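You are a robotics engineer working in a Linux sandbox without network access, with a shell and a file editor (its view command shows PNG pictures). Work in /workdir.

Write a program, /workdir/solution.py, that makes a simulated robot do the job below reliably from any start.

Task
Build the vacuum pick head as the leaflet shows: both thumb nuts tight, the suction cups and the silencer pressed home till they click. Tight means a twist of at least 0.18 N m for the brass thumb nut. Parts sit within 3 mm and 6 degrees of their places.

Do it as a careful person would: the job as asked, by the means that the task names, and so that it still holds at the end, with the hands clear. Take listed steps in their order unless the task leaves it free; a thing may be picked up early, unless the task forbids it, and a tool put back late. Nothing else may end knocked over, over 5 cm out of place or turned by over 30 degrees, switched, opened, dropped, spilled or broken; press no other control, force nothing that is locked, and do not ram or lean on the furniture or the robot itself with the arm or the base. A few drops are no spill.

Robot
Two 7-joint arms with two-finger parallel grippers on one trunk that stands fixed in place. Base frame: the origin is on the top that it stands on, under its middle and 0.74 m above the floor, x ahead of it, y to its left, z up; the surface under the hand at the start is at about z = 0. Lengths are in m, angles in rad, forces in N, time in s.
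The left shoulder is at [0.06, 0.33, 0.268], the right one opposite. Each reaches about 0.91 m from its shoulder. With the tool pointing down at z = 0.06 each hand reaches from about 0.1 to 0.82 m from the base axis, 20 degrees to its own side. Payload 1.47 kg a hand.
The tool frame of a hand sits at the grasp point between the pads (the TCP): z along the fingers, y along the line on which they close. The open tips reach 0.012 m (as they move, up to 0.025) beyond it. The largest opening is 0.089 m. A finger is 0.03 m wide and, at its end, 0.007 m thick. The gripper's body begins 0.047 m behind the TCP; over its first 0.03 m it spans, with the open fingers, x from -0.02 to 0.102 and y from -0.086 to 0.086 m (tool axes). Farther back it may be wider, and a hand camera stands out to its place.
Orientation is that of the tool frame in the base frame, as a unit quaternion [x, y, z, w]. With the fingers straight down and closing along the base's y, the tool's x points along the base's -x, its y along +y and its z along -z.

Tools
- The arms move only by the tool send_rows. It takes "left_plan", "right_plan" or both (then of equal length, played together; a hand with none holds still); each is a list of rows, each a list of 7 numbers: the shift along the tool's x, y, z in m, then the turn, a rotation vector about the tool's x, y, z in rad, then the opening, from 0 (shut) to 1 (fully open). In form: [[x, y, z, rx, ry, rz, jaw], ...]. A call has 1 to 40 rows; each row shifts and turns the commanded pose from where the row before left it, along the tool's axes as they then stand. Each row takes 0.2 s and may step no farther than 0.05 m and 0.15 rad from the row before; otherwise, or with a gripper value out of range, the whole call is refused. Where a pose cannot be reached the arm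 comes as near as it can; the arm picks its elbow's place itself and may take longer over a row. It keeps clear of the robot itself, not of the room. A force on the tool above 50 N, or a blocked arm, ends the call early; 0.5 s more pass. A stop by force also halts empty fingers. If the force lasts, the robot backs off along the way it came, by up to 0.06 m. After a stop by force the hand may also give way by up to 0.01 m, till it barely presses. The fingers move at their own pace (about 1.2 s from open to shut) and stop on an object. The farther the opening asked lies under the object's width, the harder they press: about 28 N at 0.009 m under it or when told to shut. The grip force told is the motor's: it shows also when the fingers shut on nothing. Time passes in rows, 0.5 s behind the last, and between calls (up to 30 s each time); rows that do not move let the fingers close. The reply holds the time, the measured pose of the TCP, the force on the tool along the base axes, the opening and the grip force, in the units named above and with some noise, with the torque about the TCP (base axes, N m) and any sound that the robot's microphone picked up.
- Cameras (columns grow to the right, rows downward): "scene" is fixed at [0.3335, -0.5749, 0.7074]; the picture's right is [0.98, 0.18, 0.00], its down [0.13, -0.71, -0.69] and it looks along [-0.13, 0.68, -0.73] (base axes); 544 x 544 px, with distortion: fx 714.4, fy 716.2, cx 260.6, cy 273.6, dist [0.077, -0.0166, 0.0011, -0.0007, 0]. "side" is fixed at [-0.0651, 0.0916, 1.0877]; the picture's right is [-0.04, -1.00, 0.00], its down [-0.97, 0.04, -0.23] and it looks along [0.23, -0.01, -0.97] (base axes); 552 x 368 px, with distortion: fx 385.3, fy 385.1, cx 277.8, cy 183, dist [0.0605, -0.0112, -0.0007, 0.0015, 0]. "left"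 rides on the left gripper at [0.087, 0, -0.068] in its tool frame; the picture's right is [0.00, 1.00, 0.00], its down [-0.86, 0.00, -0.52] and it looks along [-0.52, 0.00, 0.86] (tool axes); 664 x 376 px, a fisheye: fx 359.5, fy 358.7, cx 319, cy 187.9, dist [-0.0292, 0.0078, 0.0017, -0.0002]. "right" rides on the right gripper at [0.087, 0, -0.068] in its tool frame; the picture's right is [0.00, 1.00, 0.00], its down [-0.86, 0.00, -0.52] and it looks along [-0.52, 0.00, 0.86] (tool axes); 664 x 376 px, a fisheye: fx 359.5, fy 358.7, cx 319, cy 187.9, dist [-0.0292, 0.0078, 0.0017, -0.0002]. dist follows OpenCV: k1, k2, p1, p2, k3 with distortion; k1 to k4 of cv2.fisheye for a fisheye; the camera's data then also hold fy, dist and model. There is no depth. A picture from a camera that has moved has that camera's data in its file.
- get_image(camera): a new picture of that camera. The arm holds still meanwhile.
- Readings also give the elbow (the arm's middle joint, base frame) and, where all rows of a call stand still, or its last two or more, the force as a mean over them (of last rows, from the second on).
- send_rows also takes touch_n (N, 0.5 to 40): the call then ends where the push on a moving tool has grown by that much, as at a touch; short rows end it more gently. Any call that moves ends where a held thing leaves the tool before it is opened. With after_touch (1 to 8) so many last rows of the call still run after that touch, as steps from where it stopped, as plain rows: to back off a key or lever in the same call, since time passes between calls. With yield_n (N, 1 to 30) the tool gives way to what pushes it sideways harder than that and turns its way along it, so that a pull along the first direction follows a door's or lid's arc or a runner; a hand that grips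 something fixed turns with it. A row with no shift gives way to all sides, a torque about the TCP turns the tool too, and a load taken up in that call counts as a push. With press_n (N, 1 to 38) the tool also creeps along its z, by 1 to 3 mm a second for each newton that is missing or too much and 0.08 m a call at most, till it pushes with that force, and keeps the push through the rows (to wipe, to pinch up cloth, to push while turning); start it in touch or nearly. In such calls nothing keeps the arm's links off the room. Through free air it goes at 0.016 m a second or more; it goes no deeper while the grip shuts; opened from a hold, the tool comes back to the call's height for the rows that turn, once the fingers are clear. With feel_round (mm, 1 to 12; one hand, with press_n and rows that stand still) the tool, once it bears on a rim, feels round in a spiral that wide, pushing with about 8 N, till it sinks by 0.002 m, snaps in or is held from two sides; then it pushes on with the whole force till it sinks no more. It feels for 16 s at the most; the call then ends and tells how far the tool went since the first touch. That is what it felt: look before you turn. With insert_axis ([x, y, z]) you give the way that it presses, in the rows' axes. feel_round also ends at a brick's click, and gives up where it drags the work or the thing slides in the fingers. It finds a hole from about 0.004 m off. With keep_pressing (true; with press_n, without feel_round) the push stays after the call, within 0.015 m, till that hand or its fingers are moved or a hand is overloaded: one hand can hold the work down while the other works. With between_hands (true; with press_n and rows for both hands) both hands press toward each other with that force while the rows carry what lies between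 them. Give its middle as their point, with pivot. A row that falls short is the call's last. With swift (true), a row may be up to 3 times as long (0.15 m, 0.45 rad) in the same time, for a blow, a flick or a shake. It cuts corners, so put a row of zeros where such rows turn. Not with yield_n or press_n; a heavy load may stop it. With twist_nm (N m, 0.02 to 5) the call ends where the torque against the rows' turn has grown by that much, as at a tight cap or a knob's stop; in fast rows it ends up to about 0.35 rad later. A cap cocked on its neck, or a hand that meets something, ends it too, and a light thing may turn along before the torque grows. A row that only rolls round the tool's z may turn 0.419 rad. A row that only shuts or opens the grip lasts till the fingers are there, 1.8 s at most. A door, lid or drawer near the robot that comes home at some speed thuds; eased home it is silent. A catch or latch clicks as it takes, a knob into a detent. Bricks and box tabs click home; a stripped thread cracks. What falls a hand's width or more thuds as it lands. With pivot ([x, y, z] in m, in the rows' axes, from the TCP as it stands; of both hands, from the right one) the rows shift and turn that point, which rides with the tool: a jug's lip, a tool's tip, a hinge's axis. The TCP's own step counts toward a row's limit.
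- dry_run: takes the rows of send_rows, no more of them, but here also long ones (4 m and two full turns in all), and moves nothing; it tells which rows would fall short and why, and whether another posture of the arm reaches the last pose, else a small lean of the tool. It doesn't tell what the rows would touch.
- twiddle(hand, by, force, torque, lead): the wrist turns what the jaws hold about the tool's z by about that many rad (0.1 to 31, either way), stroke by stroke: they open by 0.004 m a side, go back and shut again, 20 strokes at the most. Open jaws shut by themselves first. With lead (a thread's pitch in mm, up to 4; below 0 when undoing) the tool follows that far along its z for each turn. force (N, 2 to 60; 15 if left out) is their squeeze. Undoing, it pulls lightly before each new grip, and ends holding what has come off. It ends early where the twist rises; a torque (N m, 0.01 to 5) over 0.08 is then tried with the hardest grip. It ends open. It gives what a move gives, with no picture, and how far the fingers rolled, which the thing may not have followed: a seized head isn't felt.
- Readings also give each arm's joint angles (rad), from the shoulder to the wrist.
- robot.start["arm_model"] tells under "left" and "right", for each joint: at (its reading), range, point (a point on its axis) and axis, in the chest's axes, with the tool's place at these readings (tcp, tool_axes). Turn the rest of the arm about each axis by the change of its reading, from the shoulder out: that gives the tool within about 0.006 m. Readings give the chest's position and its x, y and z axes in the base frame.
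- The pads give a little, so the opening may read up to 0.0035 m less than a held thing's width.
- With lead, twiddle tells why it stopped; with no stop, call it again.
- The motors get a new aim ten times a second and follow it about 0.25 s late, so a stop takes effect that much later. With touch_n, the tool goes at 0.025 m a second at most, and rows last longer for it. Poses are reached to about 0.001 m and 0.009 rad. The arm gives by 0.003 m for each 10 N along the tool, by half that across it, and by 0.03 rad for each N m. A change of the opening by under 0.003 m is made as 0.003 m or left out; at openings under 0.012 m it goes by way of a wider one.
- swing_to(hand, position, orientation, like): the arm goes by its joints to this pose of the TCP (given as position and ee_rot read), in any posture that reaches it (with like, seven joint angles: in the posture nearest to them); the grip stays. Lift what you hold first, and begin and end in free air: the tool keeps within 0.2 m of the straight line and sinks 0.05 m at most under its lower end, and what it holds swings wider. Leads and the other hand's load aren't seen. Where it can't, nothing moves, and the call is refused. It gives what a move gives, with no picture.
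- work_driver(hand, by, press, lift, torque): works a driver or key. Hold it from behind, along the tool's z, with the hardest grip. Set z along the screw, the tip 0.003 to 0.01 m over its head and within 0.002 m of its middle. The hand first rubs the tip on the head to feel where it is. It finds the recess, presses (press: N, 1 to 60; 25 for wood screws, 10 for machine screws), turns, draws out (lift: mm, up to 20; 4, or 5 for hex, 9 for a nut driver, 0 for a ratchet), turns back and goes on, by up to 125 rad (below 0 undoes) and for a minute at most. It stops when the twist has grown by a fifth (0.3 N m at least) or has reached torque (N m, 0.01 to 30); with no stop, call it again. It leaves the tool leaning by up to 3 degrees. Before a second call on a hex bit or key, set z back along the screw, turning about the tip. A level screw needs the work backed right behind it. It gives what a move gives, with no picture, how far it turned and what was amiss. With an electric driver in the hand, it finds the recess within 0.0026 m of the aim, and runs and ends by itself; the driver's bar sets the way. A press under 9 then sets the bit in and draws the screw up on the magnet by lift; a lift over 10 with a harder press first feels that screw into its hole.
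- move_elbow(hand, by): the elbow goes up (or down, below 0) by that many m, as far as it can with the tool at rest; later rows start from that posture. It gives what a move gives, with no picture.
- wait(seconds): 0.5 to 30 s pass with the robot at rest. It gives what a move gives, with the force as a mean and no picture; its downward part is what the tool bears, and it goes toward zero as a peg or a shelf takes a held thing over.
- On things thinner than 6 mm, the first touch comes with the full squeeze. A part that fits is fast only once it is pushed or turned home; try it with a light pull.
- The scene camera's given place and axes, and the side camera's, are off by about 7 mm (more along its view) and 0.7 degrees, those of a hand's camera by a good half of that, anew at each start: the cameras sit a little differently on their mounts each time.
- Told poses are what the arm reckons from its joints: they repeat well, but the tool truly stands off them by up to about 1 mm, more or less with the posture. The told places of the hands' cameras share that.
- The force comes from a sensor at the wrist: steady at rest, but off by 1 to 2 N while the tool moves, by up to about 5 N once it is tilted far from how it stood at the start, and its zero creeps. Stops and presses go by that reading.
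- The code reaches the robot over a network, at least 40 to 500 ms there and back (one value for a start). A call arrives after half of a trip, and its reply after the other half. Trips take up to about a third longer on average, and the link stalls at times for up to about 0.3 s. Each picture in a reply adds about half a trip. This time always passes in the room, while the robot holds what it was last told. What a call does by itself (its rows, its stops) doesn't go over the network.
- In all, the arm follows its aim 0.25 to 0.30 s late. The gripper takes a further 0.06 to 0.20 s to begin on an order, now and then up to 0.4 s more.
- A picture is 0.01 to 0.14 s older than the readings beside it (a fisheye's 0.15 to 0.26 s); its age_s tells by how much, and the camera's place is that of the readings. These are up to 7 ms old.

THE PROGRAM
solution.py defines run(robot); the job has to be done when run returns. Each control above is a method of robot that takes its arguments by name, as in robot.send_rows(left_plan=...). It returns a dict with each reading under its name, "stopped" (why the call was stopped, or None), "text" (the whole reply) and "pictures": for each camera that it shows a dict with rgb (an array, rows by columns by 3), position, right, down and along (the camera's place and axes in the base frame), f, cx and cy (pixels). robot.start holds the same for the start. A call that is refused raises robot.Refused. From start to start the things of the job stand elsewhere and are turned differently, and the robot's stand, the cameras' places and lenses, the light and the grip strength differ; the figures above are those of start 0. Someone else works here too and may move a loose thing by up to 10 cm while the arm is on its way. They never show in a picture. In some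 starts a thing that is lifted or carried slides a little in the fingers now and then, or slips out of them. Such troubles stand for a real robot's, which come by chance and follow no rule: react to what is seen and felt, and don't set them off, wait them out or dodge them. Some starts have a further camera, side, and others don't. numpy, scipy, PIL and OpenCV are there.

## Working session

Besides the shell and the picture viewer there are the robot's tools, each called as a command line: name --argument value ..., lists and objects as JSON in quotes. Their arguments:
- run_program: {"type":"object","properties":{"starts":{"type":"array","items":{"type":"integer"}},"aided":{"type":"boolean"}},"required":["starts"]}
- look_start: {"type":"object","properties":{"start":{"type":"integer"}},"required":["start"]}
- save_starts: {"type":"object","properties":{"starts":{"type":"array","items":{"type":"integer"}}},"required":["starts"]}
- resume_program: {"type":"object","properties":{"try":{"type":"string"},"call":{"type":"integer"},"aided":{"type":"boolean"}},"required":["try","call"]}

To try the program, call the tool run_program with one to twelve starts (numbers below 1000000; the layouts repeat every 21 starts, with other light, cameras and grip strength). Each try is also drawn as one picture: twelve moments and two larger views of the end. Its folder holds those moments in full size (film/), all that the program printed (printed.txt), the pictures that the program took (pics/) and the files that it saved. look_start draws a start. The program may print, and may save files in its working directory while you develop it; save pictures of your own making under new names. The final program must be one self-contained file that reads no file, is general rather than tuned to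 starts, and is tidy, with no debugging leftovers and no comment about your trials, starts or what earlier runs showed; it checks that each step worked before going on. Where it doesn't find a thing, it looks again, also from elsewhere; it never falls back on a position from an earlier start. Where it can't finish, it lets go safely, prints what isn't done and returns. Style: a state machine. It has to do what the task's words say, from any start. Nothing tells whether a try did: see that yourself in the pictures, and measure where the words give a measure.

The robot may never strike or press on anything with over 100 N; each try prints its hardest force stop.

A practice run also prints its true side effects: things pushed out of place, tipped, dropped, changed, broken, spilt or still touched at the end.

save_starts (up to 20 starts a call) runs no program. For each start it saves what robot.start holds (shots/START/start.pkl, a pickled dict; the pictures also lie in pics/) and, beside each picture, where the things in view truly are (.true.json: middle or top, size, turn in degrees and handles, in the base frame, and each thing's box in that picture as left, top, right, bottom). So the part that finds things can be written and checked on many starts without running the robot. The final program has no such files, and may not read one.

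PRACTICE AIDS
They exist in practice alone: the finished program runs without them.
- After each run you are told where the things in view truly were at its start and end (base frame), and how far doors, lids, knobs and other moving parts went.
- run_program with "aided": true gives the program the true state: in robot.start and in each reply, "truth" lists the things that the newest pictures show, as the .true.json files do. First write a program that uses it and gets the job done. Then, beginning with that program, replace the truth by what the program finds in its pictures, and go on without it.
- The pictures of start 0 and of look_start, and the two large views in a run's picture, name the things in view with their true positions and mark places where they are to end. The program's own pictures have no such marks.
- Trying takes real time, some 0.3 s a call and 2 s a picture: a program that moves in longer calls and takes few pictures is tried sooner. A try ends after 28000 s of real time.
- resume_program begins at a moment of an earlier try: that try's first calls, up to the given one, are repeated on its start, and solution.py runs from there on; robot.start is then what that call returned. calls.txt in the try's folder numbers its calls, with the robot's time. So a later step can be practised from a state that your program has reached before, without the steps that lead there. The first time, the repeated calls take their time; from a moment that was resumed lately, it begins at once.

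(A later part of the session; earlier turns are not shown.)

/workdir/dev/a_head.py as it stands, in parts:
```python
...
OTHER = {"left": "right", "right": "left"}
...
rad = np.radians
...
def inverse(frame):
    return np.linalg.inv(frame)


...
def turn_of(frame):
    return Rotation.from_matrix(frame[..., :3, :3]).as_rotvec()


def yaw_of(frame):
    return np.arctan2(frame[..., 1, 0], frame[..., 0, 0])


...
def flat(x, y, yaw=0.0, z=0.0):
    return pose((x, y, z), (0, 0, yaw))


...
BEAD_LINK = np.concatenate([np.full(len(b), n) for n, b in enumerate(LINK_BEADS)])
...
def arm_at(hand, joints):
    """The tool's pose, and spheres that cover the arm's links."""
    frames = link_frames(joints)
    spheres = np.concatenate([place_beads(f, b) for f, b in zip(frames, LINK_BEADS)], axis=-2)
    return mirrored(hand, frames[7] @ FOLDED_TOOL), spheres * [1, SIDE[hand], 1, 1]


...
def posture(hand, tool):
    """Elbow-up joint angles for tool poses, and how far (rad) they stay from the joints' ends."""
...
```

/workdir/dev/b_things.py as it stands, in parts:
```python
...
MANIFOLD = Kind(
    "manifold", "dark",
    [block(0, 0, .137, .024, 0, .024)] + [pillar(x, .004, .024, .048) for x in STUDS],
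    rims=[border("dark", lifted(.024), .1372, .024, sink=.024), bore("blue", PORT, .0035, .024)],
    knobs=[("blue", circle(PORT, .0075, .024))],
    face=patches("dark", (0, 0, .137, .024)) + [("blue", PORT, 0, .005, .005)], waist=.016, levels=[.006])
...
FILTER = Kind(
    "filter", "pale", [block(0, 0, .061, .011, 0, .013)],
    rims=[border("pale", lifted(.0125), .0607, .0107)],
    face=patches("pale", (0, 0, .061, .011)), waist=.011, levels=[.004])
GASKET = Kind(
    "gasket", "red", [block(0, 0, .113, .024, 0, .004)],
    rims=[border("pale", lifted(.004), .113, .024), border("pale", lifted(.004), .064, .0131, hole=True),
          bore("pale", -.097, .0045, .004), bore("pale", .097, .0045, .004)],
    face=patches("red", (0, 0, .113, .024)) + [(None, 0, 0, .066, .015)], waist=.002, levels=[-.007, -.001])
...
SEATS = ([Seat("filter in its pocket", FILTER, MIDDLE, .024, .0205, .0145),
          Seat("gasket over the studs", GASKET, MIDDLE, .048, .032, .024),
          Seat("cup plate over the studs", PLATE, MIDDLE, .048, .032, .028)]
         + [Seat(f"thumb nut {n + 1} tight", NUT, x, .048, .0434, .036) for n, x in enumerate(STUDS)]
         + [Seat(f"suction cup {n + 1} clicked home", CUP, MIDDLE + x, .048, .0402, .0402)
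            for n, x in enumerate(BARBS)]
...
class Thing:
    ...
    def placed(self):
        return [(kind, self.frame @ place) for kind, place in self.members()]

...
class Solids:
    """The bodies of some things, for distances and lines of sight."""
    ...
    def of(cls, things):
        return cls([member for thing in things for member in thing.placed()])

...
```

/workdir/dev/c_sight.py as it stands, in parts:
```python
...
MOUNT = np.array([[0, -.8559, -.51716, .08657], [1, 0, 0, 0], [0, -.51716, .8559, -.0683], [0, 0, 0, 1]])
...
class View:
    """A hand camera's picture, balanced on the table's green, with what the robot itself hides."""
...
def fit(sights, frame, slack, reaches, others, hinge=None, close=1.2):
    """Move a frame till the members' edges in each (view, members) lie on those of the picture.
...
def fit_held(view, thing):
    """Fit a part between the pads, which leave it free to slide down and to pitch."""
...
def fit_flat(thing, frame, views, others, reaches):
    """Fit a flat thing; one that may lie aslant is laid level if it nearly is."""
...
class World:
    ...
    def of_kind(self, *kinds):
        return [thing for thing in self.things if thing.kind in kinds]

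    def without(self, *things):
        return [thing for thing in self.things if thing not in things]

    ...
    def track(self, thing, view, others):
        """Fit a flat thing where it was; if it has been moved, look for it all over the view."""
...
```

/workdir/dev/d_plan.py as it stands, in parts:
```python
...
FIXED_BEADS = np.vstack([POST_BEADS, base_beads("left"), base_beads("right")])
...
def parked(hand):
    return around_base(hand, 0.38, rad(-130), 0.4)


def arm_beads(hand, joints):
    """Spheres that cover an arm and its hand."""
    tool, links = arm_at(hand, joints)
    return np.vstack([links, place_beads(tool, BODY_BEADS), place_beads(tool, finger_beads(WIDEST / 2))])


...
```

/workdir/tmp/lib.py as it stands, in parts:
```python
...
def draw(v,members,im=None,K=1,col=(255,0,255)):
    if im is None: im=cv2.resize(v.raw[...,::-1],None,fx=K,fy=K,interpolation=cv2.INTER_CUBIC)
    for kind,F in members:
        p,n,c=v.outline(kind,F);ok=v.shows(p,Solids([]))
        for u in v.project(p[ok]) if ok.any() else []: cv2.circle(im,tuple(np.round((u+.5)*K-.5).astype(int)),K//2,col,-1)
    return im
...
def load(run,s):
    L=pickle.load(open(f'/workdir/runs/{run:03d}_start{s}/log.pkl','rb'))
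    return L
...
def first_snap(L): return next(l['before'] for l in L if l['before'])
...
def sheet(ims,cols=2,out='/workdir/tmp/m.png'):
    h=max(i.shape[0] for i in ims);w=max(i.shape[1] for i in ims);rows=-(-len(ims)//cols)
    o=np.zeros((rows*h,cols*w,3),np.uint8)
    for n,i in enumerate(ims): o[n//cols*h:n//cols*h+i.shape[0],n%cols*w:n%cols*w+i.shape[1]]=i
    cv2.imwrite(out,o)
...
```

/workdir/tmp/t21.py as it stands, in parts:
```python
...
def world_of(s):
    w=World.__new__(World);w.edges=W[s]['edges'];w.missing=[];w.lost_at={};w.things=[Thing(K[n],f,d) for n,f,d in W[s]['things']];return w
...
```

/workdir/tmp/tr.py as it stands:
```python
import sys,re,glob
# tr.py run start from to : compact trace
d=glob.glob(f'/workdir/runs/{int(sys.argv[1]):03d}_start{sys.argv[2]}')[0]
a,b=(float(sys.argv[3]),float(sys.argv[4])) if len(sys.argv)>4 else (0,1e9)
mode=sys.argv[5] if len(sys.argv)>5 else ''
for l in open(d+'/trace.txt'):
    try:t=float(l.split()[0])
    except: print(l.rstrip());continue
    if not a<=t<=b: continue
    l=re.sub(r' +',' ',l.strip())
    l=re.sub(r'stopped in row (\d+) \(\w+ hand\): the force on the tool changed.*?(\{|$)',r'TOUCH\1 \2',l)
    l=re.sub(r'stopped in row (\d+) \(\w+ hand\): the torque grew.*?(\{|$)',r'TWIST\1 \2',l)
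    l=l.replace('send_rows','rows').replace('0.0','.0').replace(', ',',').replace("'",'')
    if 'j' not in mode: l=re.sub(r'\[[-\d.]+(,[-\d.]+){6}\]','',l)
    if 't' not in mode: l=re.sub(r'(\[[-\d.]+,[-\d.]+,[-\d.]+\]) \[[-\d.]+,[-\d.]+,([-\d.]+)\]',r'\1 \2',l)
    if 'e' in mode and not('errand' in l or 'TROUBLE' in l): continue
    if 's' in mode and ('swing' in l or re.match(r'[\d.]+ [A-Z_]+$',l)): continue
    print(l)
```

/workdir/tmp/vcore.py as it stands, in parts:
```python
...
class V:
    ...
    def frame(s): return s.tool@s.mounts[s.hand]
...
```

```bash
cd /workdir; cat tmp/t102.py | head -50; cat tmp/sh.py | head -60; cat dev/e_arms.py | sed -n 95,162p
```

```text
# dump round-part results per picture (for comparing two code versions): t102.py out run:starts ...
from lib import *
R={}
for a in sys.argv[2:]:
    run,ss=a.split(':')
    for s in ss.split(','):
        L=load(int(run),s)
        for i,l in enumerate(L):
            sn=l['before']
            if not sn or not l.get('truth') or (i%2 and int(s)%21!=16): continue
            v=view_at(L,i);w=world_of(l.get('after') or sn);w.things=[t for t in w.things if not t.kind.round];held=[]
            if sn['held']: held=[unpack((l.get('after') or sn)['held'] or sn['held'])]
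            w.note_round_parts(v,held);out=[]
            for t in w.things:
                if not t.kind.round: continue
                far=np.linalg.norm(t.middle-v.eye);z='near' if far<.3 else 'far'
                x=min((x for x in l['truth'] if x['name'] in NAMES and NAMES[x['name']].round),key=lambda x:np.linalg.norm(t.middle-x['centre']),default=None)
                if x is None or np.linalg.norm(t.middle-x['centre'])>.03: r='ghost'
                elif NAMES[x['name']] is not t.kind: r='kind'
                elif round(x['tilt']/90)!=attitude(t): r='att'
                elif np.linalg.norm(t.middle-x['centre'])>max(.003,.016*far): r='off'
                else: r='ok'
                out.append((z,t.kind.name[:5],r))
            R[run,s,i]=sorted(out)
            l['pic'].pop('rgb')
pickle.dump(R,open(sys.argv[1],'wb'))
# sh.py run start i j k ... : overlays (after)
from lib import *
ims=[]
for a in sys.argv[1:]:
    run,s,idx=a.split(':');L=load(int(run),s);ims+=[shown(L,int(i)) for i in idx.split(',')]
sheet(ims,2)
    def travel(self, space, tool, load=NO_LOAD):
        *stops, end = space.route(self.joints, tool, self.opening, load)
        for joints in stops:
            self.swing(joints)
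        self.swing(end, tool)

    def bear(self, push, leash=0.03):
        """Push straight down with a force, or pull, and give way to all side forces.

        It ends at a click, or where the tool has gone as far as the leash; tells whether the force was reached.
        """
        start, clicked = self.tool, self.clicked
        for _ in range(14):
            excess = self.force - self.free_force - push * UP
            if np.all(np.abs(excess) < np.array([3, 3, 1]) * (1 + 0.03 * push)):
                return True
            if self.clicked != clicked or distance(self.tool, start) > leash:
                break
            step = GIVE * excess
            if self.go(shifted(self.aim, step * min(0.004 / np.linalg.norm(step), 1)), step=0.0021):
                break
        return False

    def lower(self, height, push):
        """Go straight down to a height, pushing with no more than a force; tells whether something bears."""
        if self.tool[2, 3] > height + 0.003 and self.load < 1.5:
            self.feel(shifted(self.aim, (height - self.tool[2, 3]) * UP), 3, 0.002)
        for _ in range(16):
            way = self.tool[2, 3] - height
            if way < 0.0005 or self.load > push - 1:
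                break
            self.go(shifted(self.aim, -min(way, GIVE[2] * (push - self.load)) * UP), step=0.0021)
        return self.load > 2.5

    def rub(self, way):
        """Slide to and fro by a shift."""
        self.go(shifted(self.aim, way), shifted(self.aim, -way), self.aim, step=0.001)

    def circle_in(self):
        """Lift a little and go round in a shrinking spiral, which centres a loose thing that the held part sits on."""
        top, count = shifted(self.aim, 0.004 * UP), 32
        self.go(*[shifted(top, about(2, n * np.pi / 4)[:3, 0] * 0.0035 * (1 - n / count)) for n in range(count + 1)],
                step=0.004)

    def feel_round(self, push):
        """Feel round for the way in, pushing straight down, and ease off again."""
        self.send([np.zeros(6)] * 5, press_n=push, feel_round=4, insert_axis=(-self.aim[2, :3]).tolist())
        self.bear(0)
        self.aim = self.tool

    def roll(self, angle, step, lead=0.0, **options):
        """Turn about the fingers' axis, following a thread's lead; tells whether it was stopped."""
        count = int(abs(angle) / step) + 1
        row = np.array([0, 0, lead / (2 * np.pi), 0, 0, 1]) * angle / count
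        self.aim = self.aim @ pose(row[:3] * count, row[3:] * count)
        return self.send([row] * count, **options)

    def grips(self, width):
        return self.width == 0 and abs(self.opening - width) < 0.004

    def grip(self, width):
        if abs(width - self.width) > 0.001:
            self.width = width
            self.send([np.zeros(6)])

    def picture(self):
        self.call("wait", seconds=0.5)
        return self.robot.get_image(camera=self.hand)["pictures"][self.hand]
```

```bash
cd /workdir; cat tmp/lib.py; python tmp/tr.py 2>/dev/null; sed -n 1,95p dev/e_arms.py
```

```text
import pickle,sys,time,glob,os
sys.path.insert(0,'/workdir/tmp');from mont import mont
exec(''.join(open(f).read() for f in sorted(glob.glob('/workdir/dev/[a-f]_*.py'))))
def tool_read(d,h): return pose(d[h+'_position'],Rotation.from_quat(d[h+'_ee_rot']).as_rotvec())
def rbeads(d,h):
    o=OTHER[h];T,b=arm_at(o,d[o+'_joint angles']);own=arm_at(h,d[h+'_joint angles'])[1][BEAD_LINK<3]
    return np.vstack([POST_BEADS,base_beads('left'),base_beads('right'),b,own,place_beads(T,BODY_BEADS)])
def view_of(l,mounts=None,cols=None):
    h=l['cam'];d=l['read'];v=View(l['pic'],tool_read(d,h),d[h+'_opening'],rbeads(d,h),MOUNT if mounts is None else mounts[h],cols[h] if cols else table_colour([l['pic']]));v.hand=h;v.raw=l['pic']['rgb'];return v
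def survey_log(s): return pickle.load(open(glob.glob(f'/workdir/runs/0[01][09]_start{s}/log.pkl')[0],'rb'))
def colours_of(L): return {h:table_colour([l['pic'] for l in L if l['cam']==h]) for h in HANDS if any(l['cam']==h for l in L)}
PAL={'table':(0,90,0),'blue':(255,80,0),'gold':(0,220,255),'red':(0,0,255),'pale':(255,255,255),'dark':(120,0,120)}
def classes(v):
    im=np.full(v.raw.shape,60,np.uint8)
    for c in PAL: im[v.masks[c]>0]=PAL[c]
    im[np.isfinite(v.cover)]//=2
    return im
def draw(v,members,im=None,K=1,col=(255,0,255)):
    if im is None: im=cv2.resize(v.raw[...,::-1],None,fx=K,fy=K,interpolation=cv2.INTER_CUBIC)
    for kind,F in members:
        p,n,c=v.outline(kind,F);ok=v.shows(p,Solids([]))
        for u in v.project(p[ok]) if ok.any() else []: cv2.circle(im,tuple(np.round((u+.5)*K-.5).astype(int)),K//2,col,-1)
    return im
NAMES={'vacuum manifold':MANIFOLD,'sintered filter':FILTER,'hard gasket':GASKET,'cup plate':PLATE,'brass thumb nut':NUT,'suction cup':CUP,'plug-in silencer':SILENCER,'peg board':BOARD,'plate rest':REST,'pick head leaflet':EASEL}
def truth_of(L):
    T={}
    for l in L:
        for t in l['truth'] or []:
            if t['name'] in NAMES: T[(t['name'],tuple(np.round(t['centre'][:2],2)))]=t
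    return list(T.values())
def compare(things,T,tol=.004):
    out=[];left=list(things);errs=[]
    for t in T:
        k=NAMES[t['name']];c=np.array(t['centre'])
        mid=lambda x:carry(x.frame,(0,0,t['size'][2]/2 if not k.round else k.top/2))
        cand=[x for x in left if x.kind is k and np.linalg.norm(mid(x)-c)<.03]
        if not cand: out.append(f"MISS {k.name}{c.tolist()}");continue
        x=min(cand,key=lambda x:np.linalg.norm(mid(x)-c));left.remove(x);e=mid(x)-c;errs.append((k,e))
        per=360 if k in(MANIFOLD,EASEL) else 180
        dy=0 if k.round else (np.degrees(yaw_of(x.frame))-t['yaw']+per/2)%per-per/2
        dt=np.degrees(np.arccos(np.clip(x.frame[2,2],-1,1)))-t['tilt']
        if np.linalg.norm(e)>tol or abs(dy)>2 or abs(dt)>5: out.append(f"{k.name} e{(e*1e3).round().astype(int).tolist()} y{dy:.0f} t{dt:.0f}/{t['tilt']}")
    out+=[f"EXTRA {x.kind.name}{x.middle.round(3).tolist()}" for x in left]
    return out,errs
KINDS={k.name:k for k in NAMES.values()}
def load(run,s):
    L=pickle.load(open(f'/workdir/runs/{run:03d}_start{s}/log.pkl','rb'))
    return L
def dec(l):
    if 'rgb' not in l['pic']: l['pic']['rgb']=cv2.imdecode(l['pic']['png'],1)
    return l
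def unpack(t): return Thing(KINDS[t['kind']],t['frame'].copy(),t['seen_from'],t['fresh'],{SEATS[i]:lifted(z,SEATS[i].x) if np.ndim(z)==0 else z for i,z in t['fitted'].items()})
def world_of(sn):
    w=World.__new__(World);w.things=[unpack(t) for t in sn['things']];w.missing=[unpack(t) for t in sn['missing']];w.edges=sn['edges'];w.lost_at={};return w
def first_snap(L): return next(l['before'] for l in L if l['before'])
def view_at(L,i):
    sn=L[i]['before'] or first_snap(L);return view_of(dec(L[i]),sn['mounts'],sn['tints'])
def shown(L,i,which='after',K=1,crop=None):
    v=view_at(L,i);sn=L[i].get(which) or L[i]['before'] or first_snap(L);w=world_of(sn)
    im=draw(v,[m for t in w.things if not t.fresh for m in t.placed()],K=K,col=(255,0,255))
    im=draw(v,[m for t in w.things if t.fresh for m in t.placed()],im,K=K,col=(255,255,0))
    if sn['held']: im=draw(v,unpack(sn['held']).placed(),im,K=K,col=(0,255,255))
    if crop: im=im[crop[1]*K:crop[3]*K,crop[0]*K:crop[2]*K]
    im=np.ascontiguousarray(im);cv2.putText(im,str(i),(3,14),0,.5,(255,255,255),1);return im
def sheet(ims,cols=2,out='/workdir/tmp/m.png'):
    h=max(i.shape[0] for i in ims);w=max(i.shape[1] for i in ims);rows=-(-len(ims)//cols)
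    o=np.zeros((rows*h,cols*w,3),np.uint8)
    for n,i in enumerate(ims): o[n//cols*h:n//cols*h+i.shape[0],n%cols*w:n%cols*w+i.shape[1]]=i
    cv2.imwrite(out,o)
def brief(t): return f"{t.kind.name[:8]}{(t.middle*1e3).round().astype(int).tolist()}{'*' if t.fresh else ''}"+(f"a{attitude(t)}" if attitude(t) else '')
class FA: pass
def planner_at(L,i,which='after'):
    l=L[i];w=world_of(l[which]);a=FA();a.hand=l['cam'];a.joints=np.array(l['read'][a.hand+'_joint angles']);a.tool=tool_read(l['read'],a.hand)
    p=Planner(w,a);return p,w,a
def parts_gap(space,q,opening,load=NO_LOAD):
    tools,links=arm_at(space.hand,q);out={}
    o=OTHER[space.hand];ob=arm_beads(o,posture(o,parked(o))[0])
    mine={'fing':place_beads(tools,finger_beads(opening)),'body':place_beads(tools,BODY_BEADS),**{f'L{n}':links[:,BEAD_LINK==n] for n in range(2,7)}}
    if len(load): mine['load']=place_beads(tools,load)
    theirs={'post':POST_BEADS[None],'other':ob[None],**{f'own{n}':links[:,BEAD_LINK==n] for n in range(0,4)}}
    for a,A in mine.items():
        for b,B in theirs.items():
            if a[0]=='L' and b[:3]=='own' and int(a[1])-int(b[3])<3: continue
            d=np.linalg.norm(A[:,:,None,:3]-B[:,None,:,:3],axis=-1)-A[:,:,None,3]-B[:,None,:,3]
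            d=d.min(axis=(1,2));out[a+'/'+b]=(round(1e3*d.min()),int(d.argmin()))
    return dict(sorted(out.items(),key=lambda x:x[1])[:4])


# ------------------------------------------------------------ driving an arm

GIVE = np.array([0.00012, 0.00012, 0.00035])  # a little less than the arm yields to each newton


class Arm:
    """One arm: the pose and opening it was last told, and its newest readings."""

    def __init__(self, robot, hand):
        self.robot, self.hand, self.clicked = robot, hand, False
        self.note(robot.start)
        self.aim, self.width, self.free_force = self.tool, self.opening, self.force
        self.mount, self.tint = MOUNT, None

    def note(self, reply):
        def read(name):
            return np.array(reply[f"{self.hand}_{name}"], float)
        self.tool = pose(read("position"), Rotation.from_quat(read("ee_rot")).as_rotvec())
        self.joints, self.opening = read("joint angles"), float(read("opening"))
        self.wrist = SIDE[self.hand] * self.joints[6]  # grows as the tool turns about its z
        self.force, self.torque = read("force"), read("wrist_torque")
        self.clicked |= "snap" in str(reply.get("heard"))
        self.stop = reply.get("stopped")

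    @property
    def load(self):
        """How hard it pushes down."""
        return self.force[2] - self.free_force[2]

    def call(self, control, **arguments):
        """Use a control and take its readings; tells whether it was stopped."""
        reply = getattr(self.robot, control)(**arguments)
        self.note(reply)
        if self.stop:
            self.aim = self.tool
        return bool(self.stop)

    def plan(self, rows):
        jaw = min(self.width / WIDEST, 1.0)
        return {f"{self.hand}_plan": [[*map(float, row), jaw] for row in rows]}

    def send(self, rows, **options):
        return self.call("send_rows", **self.plan(rows), **options)

    def rows(self, way, step):
        """Rows that lead in straight lines through some poses."""
        rows = []
        for start, end in zip([self.aim, *way], way):
            change = inverse(start) @ end
            shift, turn = change[:3, 3], turn_of(change)
            count = int(max(1, np.ceil(np.linalg.norm(shift) / step), np.ceil(np.linalg.norm(turn) / 0.14)))
            rows += [np.r_[carry(pose(turn=-turn * n / count), shift), turn] / count for n in range(count)]
        return rows

    def reaches(self, way):
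        reply = self.robot.dry_run(**self.plan(self.rows(way, 0.03)))
        return "every row is in reach" in reply["text"]

    def go(self, *way, step):
        """Move through some poses; tells whether it was stopped."""
        rows, self.aim = self.rows(way, step), way[-1]
        return self.send(rows)

    def move(self, *way):
        """Move through free air."""
        if self.go(*way, step=0.03) or distance(self.tool, self.aim) > 0.008:
            self.aim = self.tool
            raise Trouble(self.stop or "a move fell short")
        self.free_force = self.force

    def feel(self, goal, force, step=0.004):
        """Move toward a pose till the push grows by a force; tells whether it did."""
        rows, self.aim = self.rows([goal], step), goal
        return self.send(rows, touch_n=force)

    def swing(self, joints, tool=None, halvings=4):
        """Go by the joints to a posture; if that is refused, in two halves, and the last bit by rows."""
        tool = arm_at(self.hand, joints)[0] if tool is None else tool
        try:
            if self.call("swing_to", hand=self.hand, position=tool[:3, 3].tolist(), like=joints.tolist(),
                         orientation=Rotation.from_matrix(tool[:3, :3]).as_quat().tolist()):
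                raise Trouble(self.stop)
            self.aim = tool
        except self.robot.Refused:
            if np.abs(joints - self.joints).max() > 0.3 and halvings:
                self.swing((self.joints + joints) / 2, halvings=halvings - 1)
                self.swing(joints, tool, halvings - 1)
            elif np.abs(joints - self.joints).max() < 0.4 and self.reaches([tool]):
                self.move(tool)
            else:
                raise Trouble("a swing was refused") from None

    def travel(self, space, tool, load=NO_LOAD):
```

```bash
cd /workdir; grep -n "def \|^class " dev/d_plan.py; grep -n "def next_errand" -A75 dev/d_plan.py; grep -n "def renewed" -A50 dev/d_plan.py
```

```text
11:def parked(hand):
15:def arm_beads(hand, joints):
21:class Space:
24:    def __init__(self, hand, things, other_joints):
29:    def room(self, points, enough):
34:    def gap(self, joints, opening, load=NO_LOAD, low=False):
54:    def free(self, start, end, opening, load, margin):
64:    def route(self, start, goal, opening, load=NO_LOAD):
94:    def pieces(self, start, end):
122:def withdrawn(tool, rise=RISE, back=BACK):
126:def alike(one, other):
132:def lowest_corner(tool, width):
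138:def above(tool, width, level):
143:def grasp(kind, lean, x, level):
148:def tipping_grasp(kind):
153:def centred_grasp(kind, lean, shift, level, waist):
159:def upright_grasp(kind):
163:def shared_grasp(kind, lean=0.0):
168:def grasps(thing):
196:def spins_of(kind):
200:def frames_at(points, yaws):
204:def apart(thing, other):
209:def escape(thing):
217:def spread(frames, costs, count, step):
228:class Errand:
240:    def place(self):
244:    def width(self):
249:class Planner:
252:    def __init__(self, world, arm):
259:    def space(self, hand, things, other_tool=None):
266:    def toll(self, space, way, opening, load=NO_LOAD):
292:    def work_toll(self, space, tools, kind, opening, seat=None, slide=0.0):
306:    def picks(self, thing, hand, opening, over):
327:    def deliver(self, errand, targets, costs, seat=None):
338:    def errand(self, thing, offer, seat=None):
353:    def ease(self, hand, points):
360:    def clearance(self, kind, frames, things):
367:    def free_targets(self, thing, hand, bed, shunned=None):
384:        def onward(over):
399:    def put_aside(self, thing, bed, shunned=None):
408:    def shift_any(self, things, bed, shunned=None):
414:    def dragging(self, thing):
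437:    def neighbours(self, thing):
442:    def riders(self, thing):
449:    def beds(self, manifold, seats):
459:        def handling(thing, x):
477:    def workable(self, frame, seats, things):
487:    def next_errand(self, manifold, seats):
495:    def bedding(self, manifold, seats):
511:    def toward(self, seat, manifold):
513:        def to_seat(part):
534:    def renewed(self, errand, manifold):
550:    def meeting(self, errand):
567:    def lookout(self, errand):
578:    def vantage(self, point, distance):
589:    def leads(self, kind):
601:    def stroke(self, arm, opening):
487:    def next_errand(self, manifold, seats):
488-        """What to do next toward filling some seats; None if nothing can be done."""
489-        if self.bed is None or np.abs(self.bed - manifold.frame).max() > 0.03:
490-            return self.bedding(manifold, seats)
491-        errand = self.toward(seats[0], manifold)
492-        self.bed = self.bed if errand else None
493-        return errand
494-
495-    def bedding(self, manifold, seats):
496-        """The next errand toward a good place for the manifold or, if it lies in one, toward the first seat."""
497-        beds = []
498-        for frame in self.beds(manifold, seats):
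499-            if np.array_equal(frame, manifold.frame):
500-                self.bed = frame
501-                return self.toward(seats[0], manifold)
502-            beds.append(frame)
503-            in_way = [thing for thing in self.world.loose(manifold) if apart(Thing(MANIFOLD, frame), thing) < 0.012]
504-            in_way += self.riders(manifold)
505-            errand = (self.put_aside(in_way[0], frame) if in_way
506-                      else self.errand(manifold, lambda hand: (frame[None], 0.0)))
507-            if errand:
508-                return errand
509-        return self.shift_any([manifold], beds[0]) if beds else None
510-
511-    def toward(self, seat, manifold):
512-        """The next errand toward filling a seat, or toward finishing the part that is on it."""
513-        def to_seat(part):
514-            return self.errand(part, lambda hand: (manifold.frame @ seat.place @ spins_of(seat.kind), 0.0), seat)
515-
516-        parts = sorted(self.world.of_kind(seat.kind), key=lambda part: distance(part.frame, self.arm.tool))
517-        errands = []
518-        if seat in manifold.fitted:
519-            place, parts = manifold.fitted.pop(seat), []
520-            errands = [to_seat(Thing(seat.kind, manifold.frame @ place, fresh=manifold.fresh))]
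521-            manifold.fitted[seat] = place
522-        in_way = self.riders(manifold)
523-        for part in [] if in_way else parts:
524-            if not (attitude(part) or aslant(part) or self.riders(part)):
525-                errands.append(to_seat(part))
526-                if errands[-1] and errands[-1].hand == self.arm.hand and errands[-1].cost < 4:
527-                    break
528-        if any(errands):
529-            return min(filter(None, errands), key=lambda errand: errand.cost)
530-        if not in_way and not self.workable(manifold.frame, [seat], self.world.without(manifold)):
531-            in_way, parts = self.neighbours(manifold), []
532-        return self.shift_any(in_way or parts, manifold.frame, manifold)
533-
534-    def renewed(self, errand, manifold):
535-        """An errand whose part is in the hand, with its target checked or chosen anew."""
536-        errand, seat, options = replace(errand, cost=0.0), errand.seat, []
537-        if seat and manifold and not self.riders(manifold):
538-            options = [self.deliver(errand, manifold.frame @ seat.place @ spins_of(seat.kind), 0.0, seat)]
539-        elif not seat and errand.target is not None:
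540-            spot = stance(Thing(errand.thing.kind, errand.target))
541-            if self.clearance(errand.thing.kind, spot, self.world.things) > 0.003:
542-                options = [self.deliver(errand, errand.target[None], 0.0)]
543-        if not options or np.isinf(options[0].cost):
544-            bed = manifold.frame if manifold else errand.thing.frame
545-            options = [self.deliver(errand, *self.free_targets(errand.thing, errand.hand, bed))]
546-        if np.isinf(options[0].cost):
547-            raise Trouble(f"there is no place to leave the {errand.thing.kind.name}")
548-        return options[0]
549-
550-    def meeting(self, errand):
551-        """The poses of the hand that holds a fallen part and of the other one, which takes it the right way up."""
552-        kind, giver, taker = errand.thing.kind, errand.hand, OTHER[errand.hand]
553-        points = np.mgrid[0.1:0.5:0.07, -0.1:0.11:0.1, 0.16:0.3:0.06].reshape(3, -1).T
554-        frames = (frames_at(points, YAWS[::3])[:, None] @ about(0, YAWS[::3])).reshape(-1, 4, 4)
555-        gives = frames @ inverse(errand.hold)
556-        takes = frames @ HALF_TURNS[int(inverse(errand.hold)[0, 3] > 0)] @ shared_grasp(kind)
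557-        load = place_beads(errand.hold, errand.thing.beads())
558-        costs = 10 * frames[:, 2, 3] + sum(
559-            self.toll(self.space(hand, self.world.things), [tools, withdrawn(tools, 0, APART)], WIDEST, beads)
560-            for hand, tools, beads in ((giver, gives, load), (taker, takes, NO_LOAD)))
561-        for n in np.argsort(costs)[:min(np.isfinite(costs).sum(), 40)]:
562-            if all(np.isfinite(self.toll(self.space(hand, [], other), [withdrawn(tool, 0, APART)[None]], WIDEST))
534:    def renewed(self, errand, manifold):
535-        """An errand whose part is in the hand, with its target checked or chosen anew."""
536-        errand, seat, options = replace(errand, cost=0.0), errand.seat, []
537-        if seat and manifold and not self.riders(manifold):
538-            options = [self.deliver(errand, manifold.frame @ seat.place @ spins_of(seat.kind), 0.0, seat)]
539-        elif not seat and errand.target is not None:
540-            spot = stance(Thing(errand.thing.kind, errand.target))
541-            if self.clearance(errand.thing.kind, spot, self.world.things) > 0.003:
542-                options = [self.deliver(errand, errand.target[None], 0.0)]
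543-        if not options or np.isinf(options[0].cost):
544-            bed = manifold.frame if manifold else errand.thing.frame
545-            options = [self.deliver(errand, *self.free_targets(errand.thing, errand.hand, bed))]
546-        if np.isinf(options[0].cost):
547-            raise Trouble(f"there is no place to leave the {errand.thing.kind.name}")
548-        return options[0]
549-
550-    def meeting(self, errand):
551-        """The poses of the hand that holds a fallen part and of the other one, which takes it the right way up."""
552-        kind, giver, taker = errand.thing.kind, errand.hand, OTHER[errand.hand]
553-        points = np.mgrid[0.1:0.5:0.07, -0.1:0.11:0.1, 0.16:0.3:0.06].reshape(3, -1).T
554-        frames = (frames_at(points, YAWS[::3])[:, None] @ about(0, YAWS[::3])).reshape(-1, 4, 4)
555-        gives = frames @ inverse(errand.hold)
556-        takes = frames @ HALF_TURNS[int(inverse(errand.hold)[0, 3] > 0)] @ shared_grasp(kind)
557-        load = place_beads(errand.hold, errand.thing.beads())
558-        costs = 10 * frames[:, 2, 3] + sum(
559-            self.toll(self.space(hand, self.world.things), [tools, withdrawn(tools, 0, APART)], WIDEST, beads)
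560-            for hand, tools, beads in ((giver, gives, load), (taker, takes, NO_LOAD)))
561-        for n in np.argsort(costs)[:min(np.isfinite(costs).sum(), 40)]:
562-            if all(np.isfinite(self.toll(self.space(hand, [], other), [withdrawn(tool, 0, APART)[None]], WIDEST))
563-                   for hand, tool, other in ((giver, gives[n], takes[n]), (taker, takes[n], gives[n]))):
564-                return gives[n], takes[n]
565-        raise Trouble(f"there is no room to hand the {kind.name} over")
566-
567-    def lookout(self, errand):
568-        """The pose from which to look at a target: to one side of it if the part would hide it."""
569-        hover = withdrawn(errand.place)
570-        if errand.thing.kind.round:
571-            return hover
572-        tools = hover @ pose([(0, 0.076, 0), (0, -0.076, 0), (0, 0, 0)])
573-        load = place_beads(errand.hold, errand.thing.beads())
574-        space = self.space(errand.hand, self.world.things)
575-        bare, padded = (self.toll(space, [tools], errand.width, load + [0, 0, 0, pad]) for pad in (0, 0.012))
576-        return tools[np.argmin(np.minimum(bare + 6, padded) + [0, 0, 5 + 5 * bool(errand.seat)])]
577-
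578-    def vantage(self, point, distance):
579-        """A hand and a tool pose from which its camera has a clear view of a point; None if there is none."""
580-        tools = np.vstack([tool_at(point, YAWS, lean) @ lifted(-distance) for lean in rad([0, 20, -20, 40])])
581-        eyes, costs = carry(tools, MOUNT[:3, 3]), []
582-        for hand in HANDS:
583-            space = self.space(hand, self.world.things)
584-            hidden = space.room(np.linspace(eyes, 0.8 * point + 0.2 * eyes, 8), 0.02).min(axis=0) < 0.005
```

```bash
cd /workdir/tmp; export OMP_NUM_THREADS=1; cat > t110.py <<'EOF'
from lib import *
import json
L=load(47,234);sn=first_snap(L)
print({h:(np.round(1e3*(inverse(MOUNT)@m)[:3,3],1),np.round(np.degrees(turn_of(inverse(MOUNT)@m)),2)) for h,m in sn['mounts'].items()})
def pv(name,opening,run='046_start234',sn=sn):
    h=name.split('_')[1];j=json.load(open(f'/workdir/runs/{run}/pics/{name}.json'));j['rgb']=cv2.imread(f'/workdir/runs/{run}/pics/{name}.png')[...,::-1].copy()
    C=np.eye(4);C[:3,:3]=Rotation.from_matrix(np.array([j['right'],j['down'],j['along']]).T).as_matrix();C[:3,3]=j['position']
    tool=C@inverse(MOUNT);q=posture(h,tool)[0];o=OTHER[h]
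    rb=np.vstack([FIXED_BEADS,arm_beads(o,posture(o,parked(o))[0]),arm_at(h,q)[1][BEAD_LINK<3]])
    v=View(j,tool,opening,rb,sn['mounts'][h],sn['tints'][h]);v.raw=j['rgb'];v.hand=h;return v
def st(F): return f"[{F[0,3]*1e3:.1f} {F[1,3]*1e3:.1f} {F[2,3]*1e3:.1f}] yaw {np.degrees(yaw_of(F)):.2f} pitch {np.degrees(np.arcsin(F[2,0])):.1f} roll {np.degrees(np.arcsin(F[2,1])):.1f}"
if __name__=='__main__':
  for f in sorted(glob.glob('/workdir/runs/046_start234/pics/*.png'))[12:]:
    n=os.path.basename(f)[:-4];v=pv(n,.06);T=v.tool
    print(n,np.round(T[:3,3],4),'yaw',round(np.degrees(np.arctan2(-T[0,1],T[1,1])),2),'lean',round(np.degrees(np.arcsin(T[2,0])),1))
EOF
python t110.py
```

```text
{'left': (array([-3.3, -4.4,  1. ]), array([-0.16,  0.21,  0.11])), 'right': (array([-2.1,  2.1, -6.4]), array([-0.35,  0.11, -0.4 ]))}
057_right [0.161  0.2214 0.1143] yaw -89.92 lean 15.0
069_right [ 0.4159 -0.1943  0.1149] yaw -90.14 lean 14.9
077_right [ 0.3403 -0.1937  0.1144] yaw -90.14 lean 14.9
082_right [0.0768 0.1119 0.1132] yaw -95.42 lean 0.1
092_right [ 0.2641 -0.1538  0.1272] yaw -90.22 lean -0.0
110_right [ 0.3396 -0.1536  0.1328] yaw -90.17 lean 2.4
113_right [ 0.3396 -0.1536  0.1328] yaw -90.17 lean 2.4
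135_right [ 0.3395 -0.158   0.1322] yaw -89.92 lean 5.2
138_right [ 0.3395 -0.158   0.1323] yaw -89.92 lean 5.2
156_right [ 0.34   -0.1576  0.133 ] yaw -90.34 lean 5.3
159_right [ 0.3401 -0.1576  0.1331] yaw -90.34 lean 5.3
166_left [0.027  0.5516 0.118 ] yaw -81.66 lean -15.0
177_left [ 0.416  -0.1389  0.1255] yaw -90.21 lean -14.8
221_left [ 0.3364 -0.1409  0.1354] yaw -88.44 lean -15.0
225_left [ 0.3364 -0.1409  0.1354] yaw -88.45 lean -15.0
258_left [ 0.3368 -0.1457  0.1393] yaw -88.55 lean -8.6
261_left [ 0.3368 -0.1457  0.1393] yaw -88.55 lean -8.6
295_left [ 0.3361 -0.1603  0.1357] yaw -88.42 lean 7.0
298_left [ 0.3361 -0.1603  0.1357] yaw -88.42 lean 7.0
329_left [ 0.3357 -0.159   0.1355] yaw -88.45 lean 6.5
332_left [ 0.3357 -0.159   0.1356] yaw -88.45 lean 6.5
364_left [ 0.3342 -0.1592  0.136 ] yaw -88.43 lean 6.7
367_left [ 0.3342 -0.1592  0.136 ] yaw -88.43 lean 6.7
399_left [ 0.3356 -0.1598  0.1361] yaw -88.2 lean 6.6
402_left [ 0.3356 -0.1598  0.1361] yaw -88.2 lean 6.6
432_left [ 0.3341 -0.1571  0.1356] yaw -88.5 lean 7.0
435_left [ 0.3341 -0.1571  0.1356] yaw -88.5 lean 7.0
462_left [ 0.3337 -0.1604  0.1357] yaw -88.26 lean 6.9
465_left [ 0.3337 -0.1604  0.1357] yaw -88.26 lean 6.9
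497_left [ 0.3347 -0.1596  0.1351] yaw -88.24 lean 6.8
500_left [ 0.3347 -0.1596  0.1352] yaw -88.25 lean 6.8
528_left [ 0.3336 -0.1579  0.136 ] yaw -88.96 lean 6.6
531_left [ 0.3336 -0.1579  0.1361] yaw -88.96 lean 6.6
559_left [ 0.3317 -0.16    0.1365] yaw -87.99 lean 6.7
562_left [ 0.3317 -0.16    0.1365] yaw -87.99 lean 6.7
591_left [ 0.3298 -0.1596  0.1356] yaw -87.39 lean 6.7
594_left [ 0.3298 -0.1596  0.1356] yaw -87.38 lean 6.7
623_left [ 0.3289 -0.1589  0.1352] yaw -87.37 lean 6.8
626_left [ 0.3289 -0.1589  0.1353] yaw -87.37 lean 6.8
656_left [ 0.3298 -0.1593  0.1368] yaw -87.37 lean 7.4
659_left [ 0.3298 -0.1593  0.1369] yaw -87.37 lean 7.4
687_left [ 0.328  -0.1586  0.1343] yaw -87.2 lean 6.3
```

```bash
cd /workdir/tmp; export OMP_NUM_THREADS=1; cat > t111.py <<'EOF'
from t110 import *
base=world_of(next(l['after'] for l in L if l.get('after') and l['after']['todo']==10))
m=base.of_kind(MANIFOLD)[0];print('047',st(m.frame),list(m.fitted.values()))
print([ (t['name'],t['centre'],t['yaw']) for l in L if l.get('after') and l['after']['todo']==10 for t in l['truth'] if 'manif' in t['name'] or 'filter' in t['name']][:4])
m.frame=flat(.340,-.177,rad(-90.2));m.fitted={}
for n in ['077_right','092_right']:
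    v=pv(n,.06 if n[:3]!='092' else .022)
    held=[Thing(FILTER,v.tool@inverse(v.tool)@flat(v.tool[0,3],v.tool[1,3],rad(-90),v.tool[2,3]-.011))] if n[:3]=='092' else []
    f=fit_flat(m,m.frame,[v],Solids.of(base.without(m)+held),(10,6,3,2));print(n,st(f.frame),round(f.quality,2),round(f.shown,2),round(f.count));m.frame=f.frame
m.fitted={SEATS[0]:SEATS[0].place}
ims=[]
for n in ['110_right','135_right','156_right','159_right']:
    v=pv(n,.05)
    f=fit_flat(m,m.frame,[v],Solids.of(base.without(m)),(10,6,3,2));print(n,st(f.frame),round(f.quality,2),round(f.shown,2),round(f.count));m.frame=f.frame
    g=fit([(v,[(FILTER,np.eye(4))])],m.frame@SEATS[0].place,(.004,.004,.005,0,.03,.02),(10,5,3,2),Solids([]));print('   filter',st(inverse(m.frame)@g.frame),round(g.quality,2))
ims.append(draw(v,m.placed(),K=2))
v=pv('177_left',.047)
base.things=[t for t in base.things if t.kind is not GASKET]
g=Thing(GASKET,flat(v.tool[0,3],v.tool[1,3]+0.0,rad(-90.2),v.tool[2,3]-.005))
f=fit_held(v,g);print('held',st(f.frame),f.quality);g.frame=f.frame
f=fit_held(v,g);print('held',st(f.frame),f.quality);g.frame=f.frame
im=draw(v,m.placed(),K=2)
f=fit_flat(m,m.frame,[v],Solids.of(base.without(m)+[g]),(10,6,3,2));print(st(f.frame),round(f.quality,2),round(f.shown,2),round(f.count))
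base.track(m,v,Solids.of(base.without(m)+[g]));print('track',st(m.frame),m.fresh)
im=draw(v,m.placed(),im,K=2,col=(255,255,0));im=draw(v,g.placed(),im,K=2,col=(0,255,255));ims.append(im)
sheet(ims,1)
EOF
python t111.py
```

```text
{'left': (array([-3.3, -4.4,  1. ]), array([-0.16,  0.21,  0.11])), 'right': (array([-2.1,  2.1, -6.4]), array([-0.35,  0.11, -0.4 ]))}
047 [339.6 -174.5 0.0] yaw -89.98 pitch 0.0 roll -0.0 [array([[ 1.    ,  0.    ,  0.    , -0.0245],
       [ 0.    ,  1.    ,  0.    ,  0.    ],
       [ 0.    ,  0.    ,  1.    ,  0.0145],
       [ 0.    ,  0.    ,  0.    ,  1.    ]])]
[('sintered filter', [0.34, -0.151, 0.021], -90.0), ('vacuum manifold', [0.34, -0.177, 0.024], -90.0), ('sintered filter', [0.34, -0.151, 0.021], -90.0), ('sintered filter', [0.34, -0.151, 0.021], -90.0)]
077_right [340.7 -177.9 -0.4] yaw -90.32 pitch -0.0 roll -0.0 0.93 0.72 39
092_right [340.0 -177.7 -0.3] yaw -90.49 pitch -0.0 roll -0.0 0.75 0.34 18
110_right [340.0 -177.1 -0.3] yaw -90.22 pitch -0.0 roll 0.0 0.86 0.71 38
   filter [-24.5 -0.3 12.0] yaw -0.34 pitch -0.9 roll -0.0 0.66
135_right [340.3 -176.7 -0.1] yaw -90.28 pitch -0.0 roll -0.0 0.73 0.71 38
   filter [-26.3 0.5 12.1] yaw -0.03 pitch -0.6 roll -0.0 0.69
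156_right [340.0 -176.6 -0.1] yaw -90.25 pitch -0.0 roll -0.0 0.73 0.71 38
   filter [-27.0 -0.5 16.2] yaw 0.19 pitch -0.1 roll 0.0 0.49
159_right [340.0 -176.6 -0.1] yaw -90.27 pitch -0.0 roll -0.0 0.73 0.71 38
   filter [-26.9 -0.6 14.8] yaw 0.25 pitch -0.2 roll 0.0 0.49
held [416.4 -139.2 110.5] yaw -90.30 pitch -2.2 roll 0.0 0.5052165743451811
held [415.9 -142.6 107.4] yaw -90.18 pitch -0.4 roll 0.0 0.8618173932460788
[341.0 -175.9 0.0] yaw -90.12 pitch -0.0 roll 0.0 0.37 0.35 18
track [340.0 -176.6 -0.1] yaw -90.27 pitch -0.0 roll -0.0 True
```

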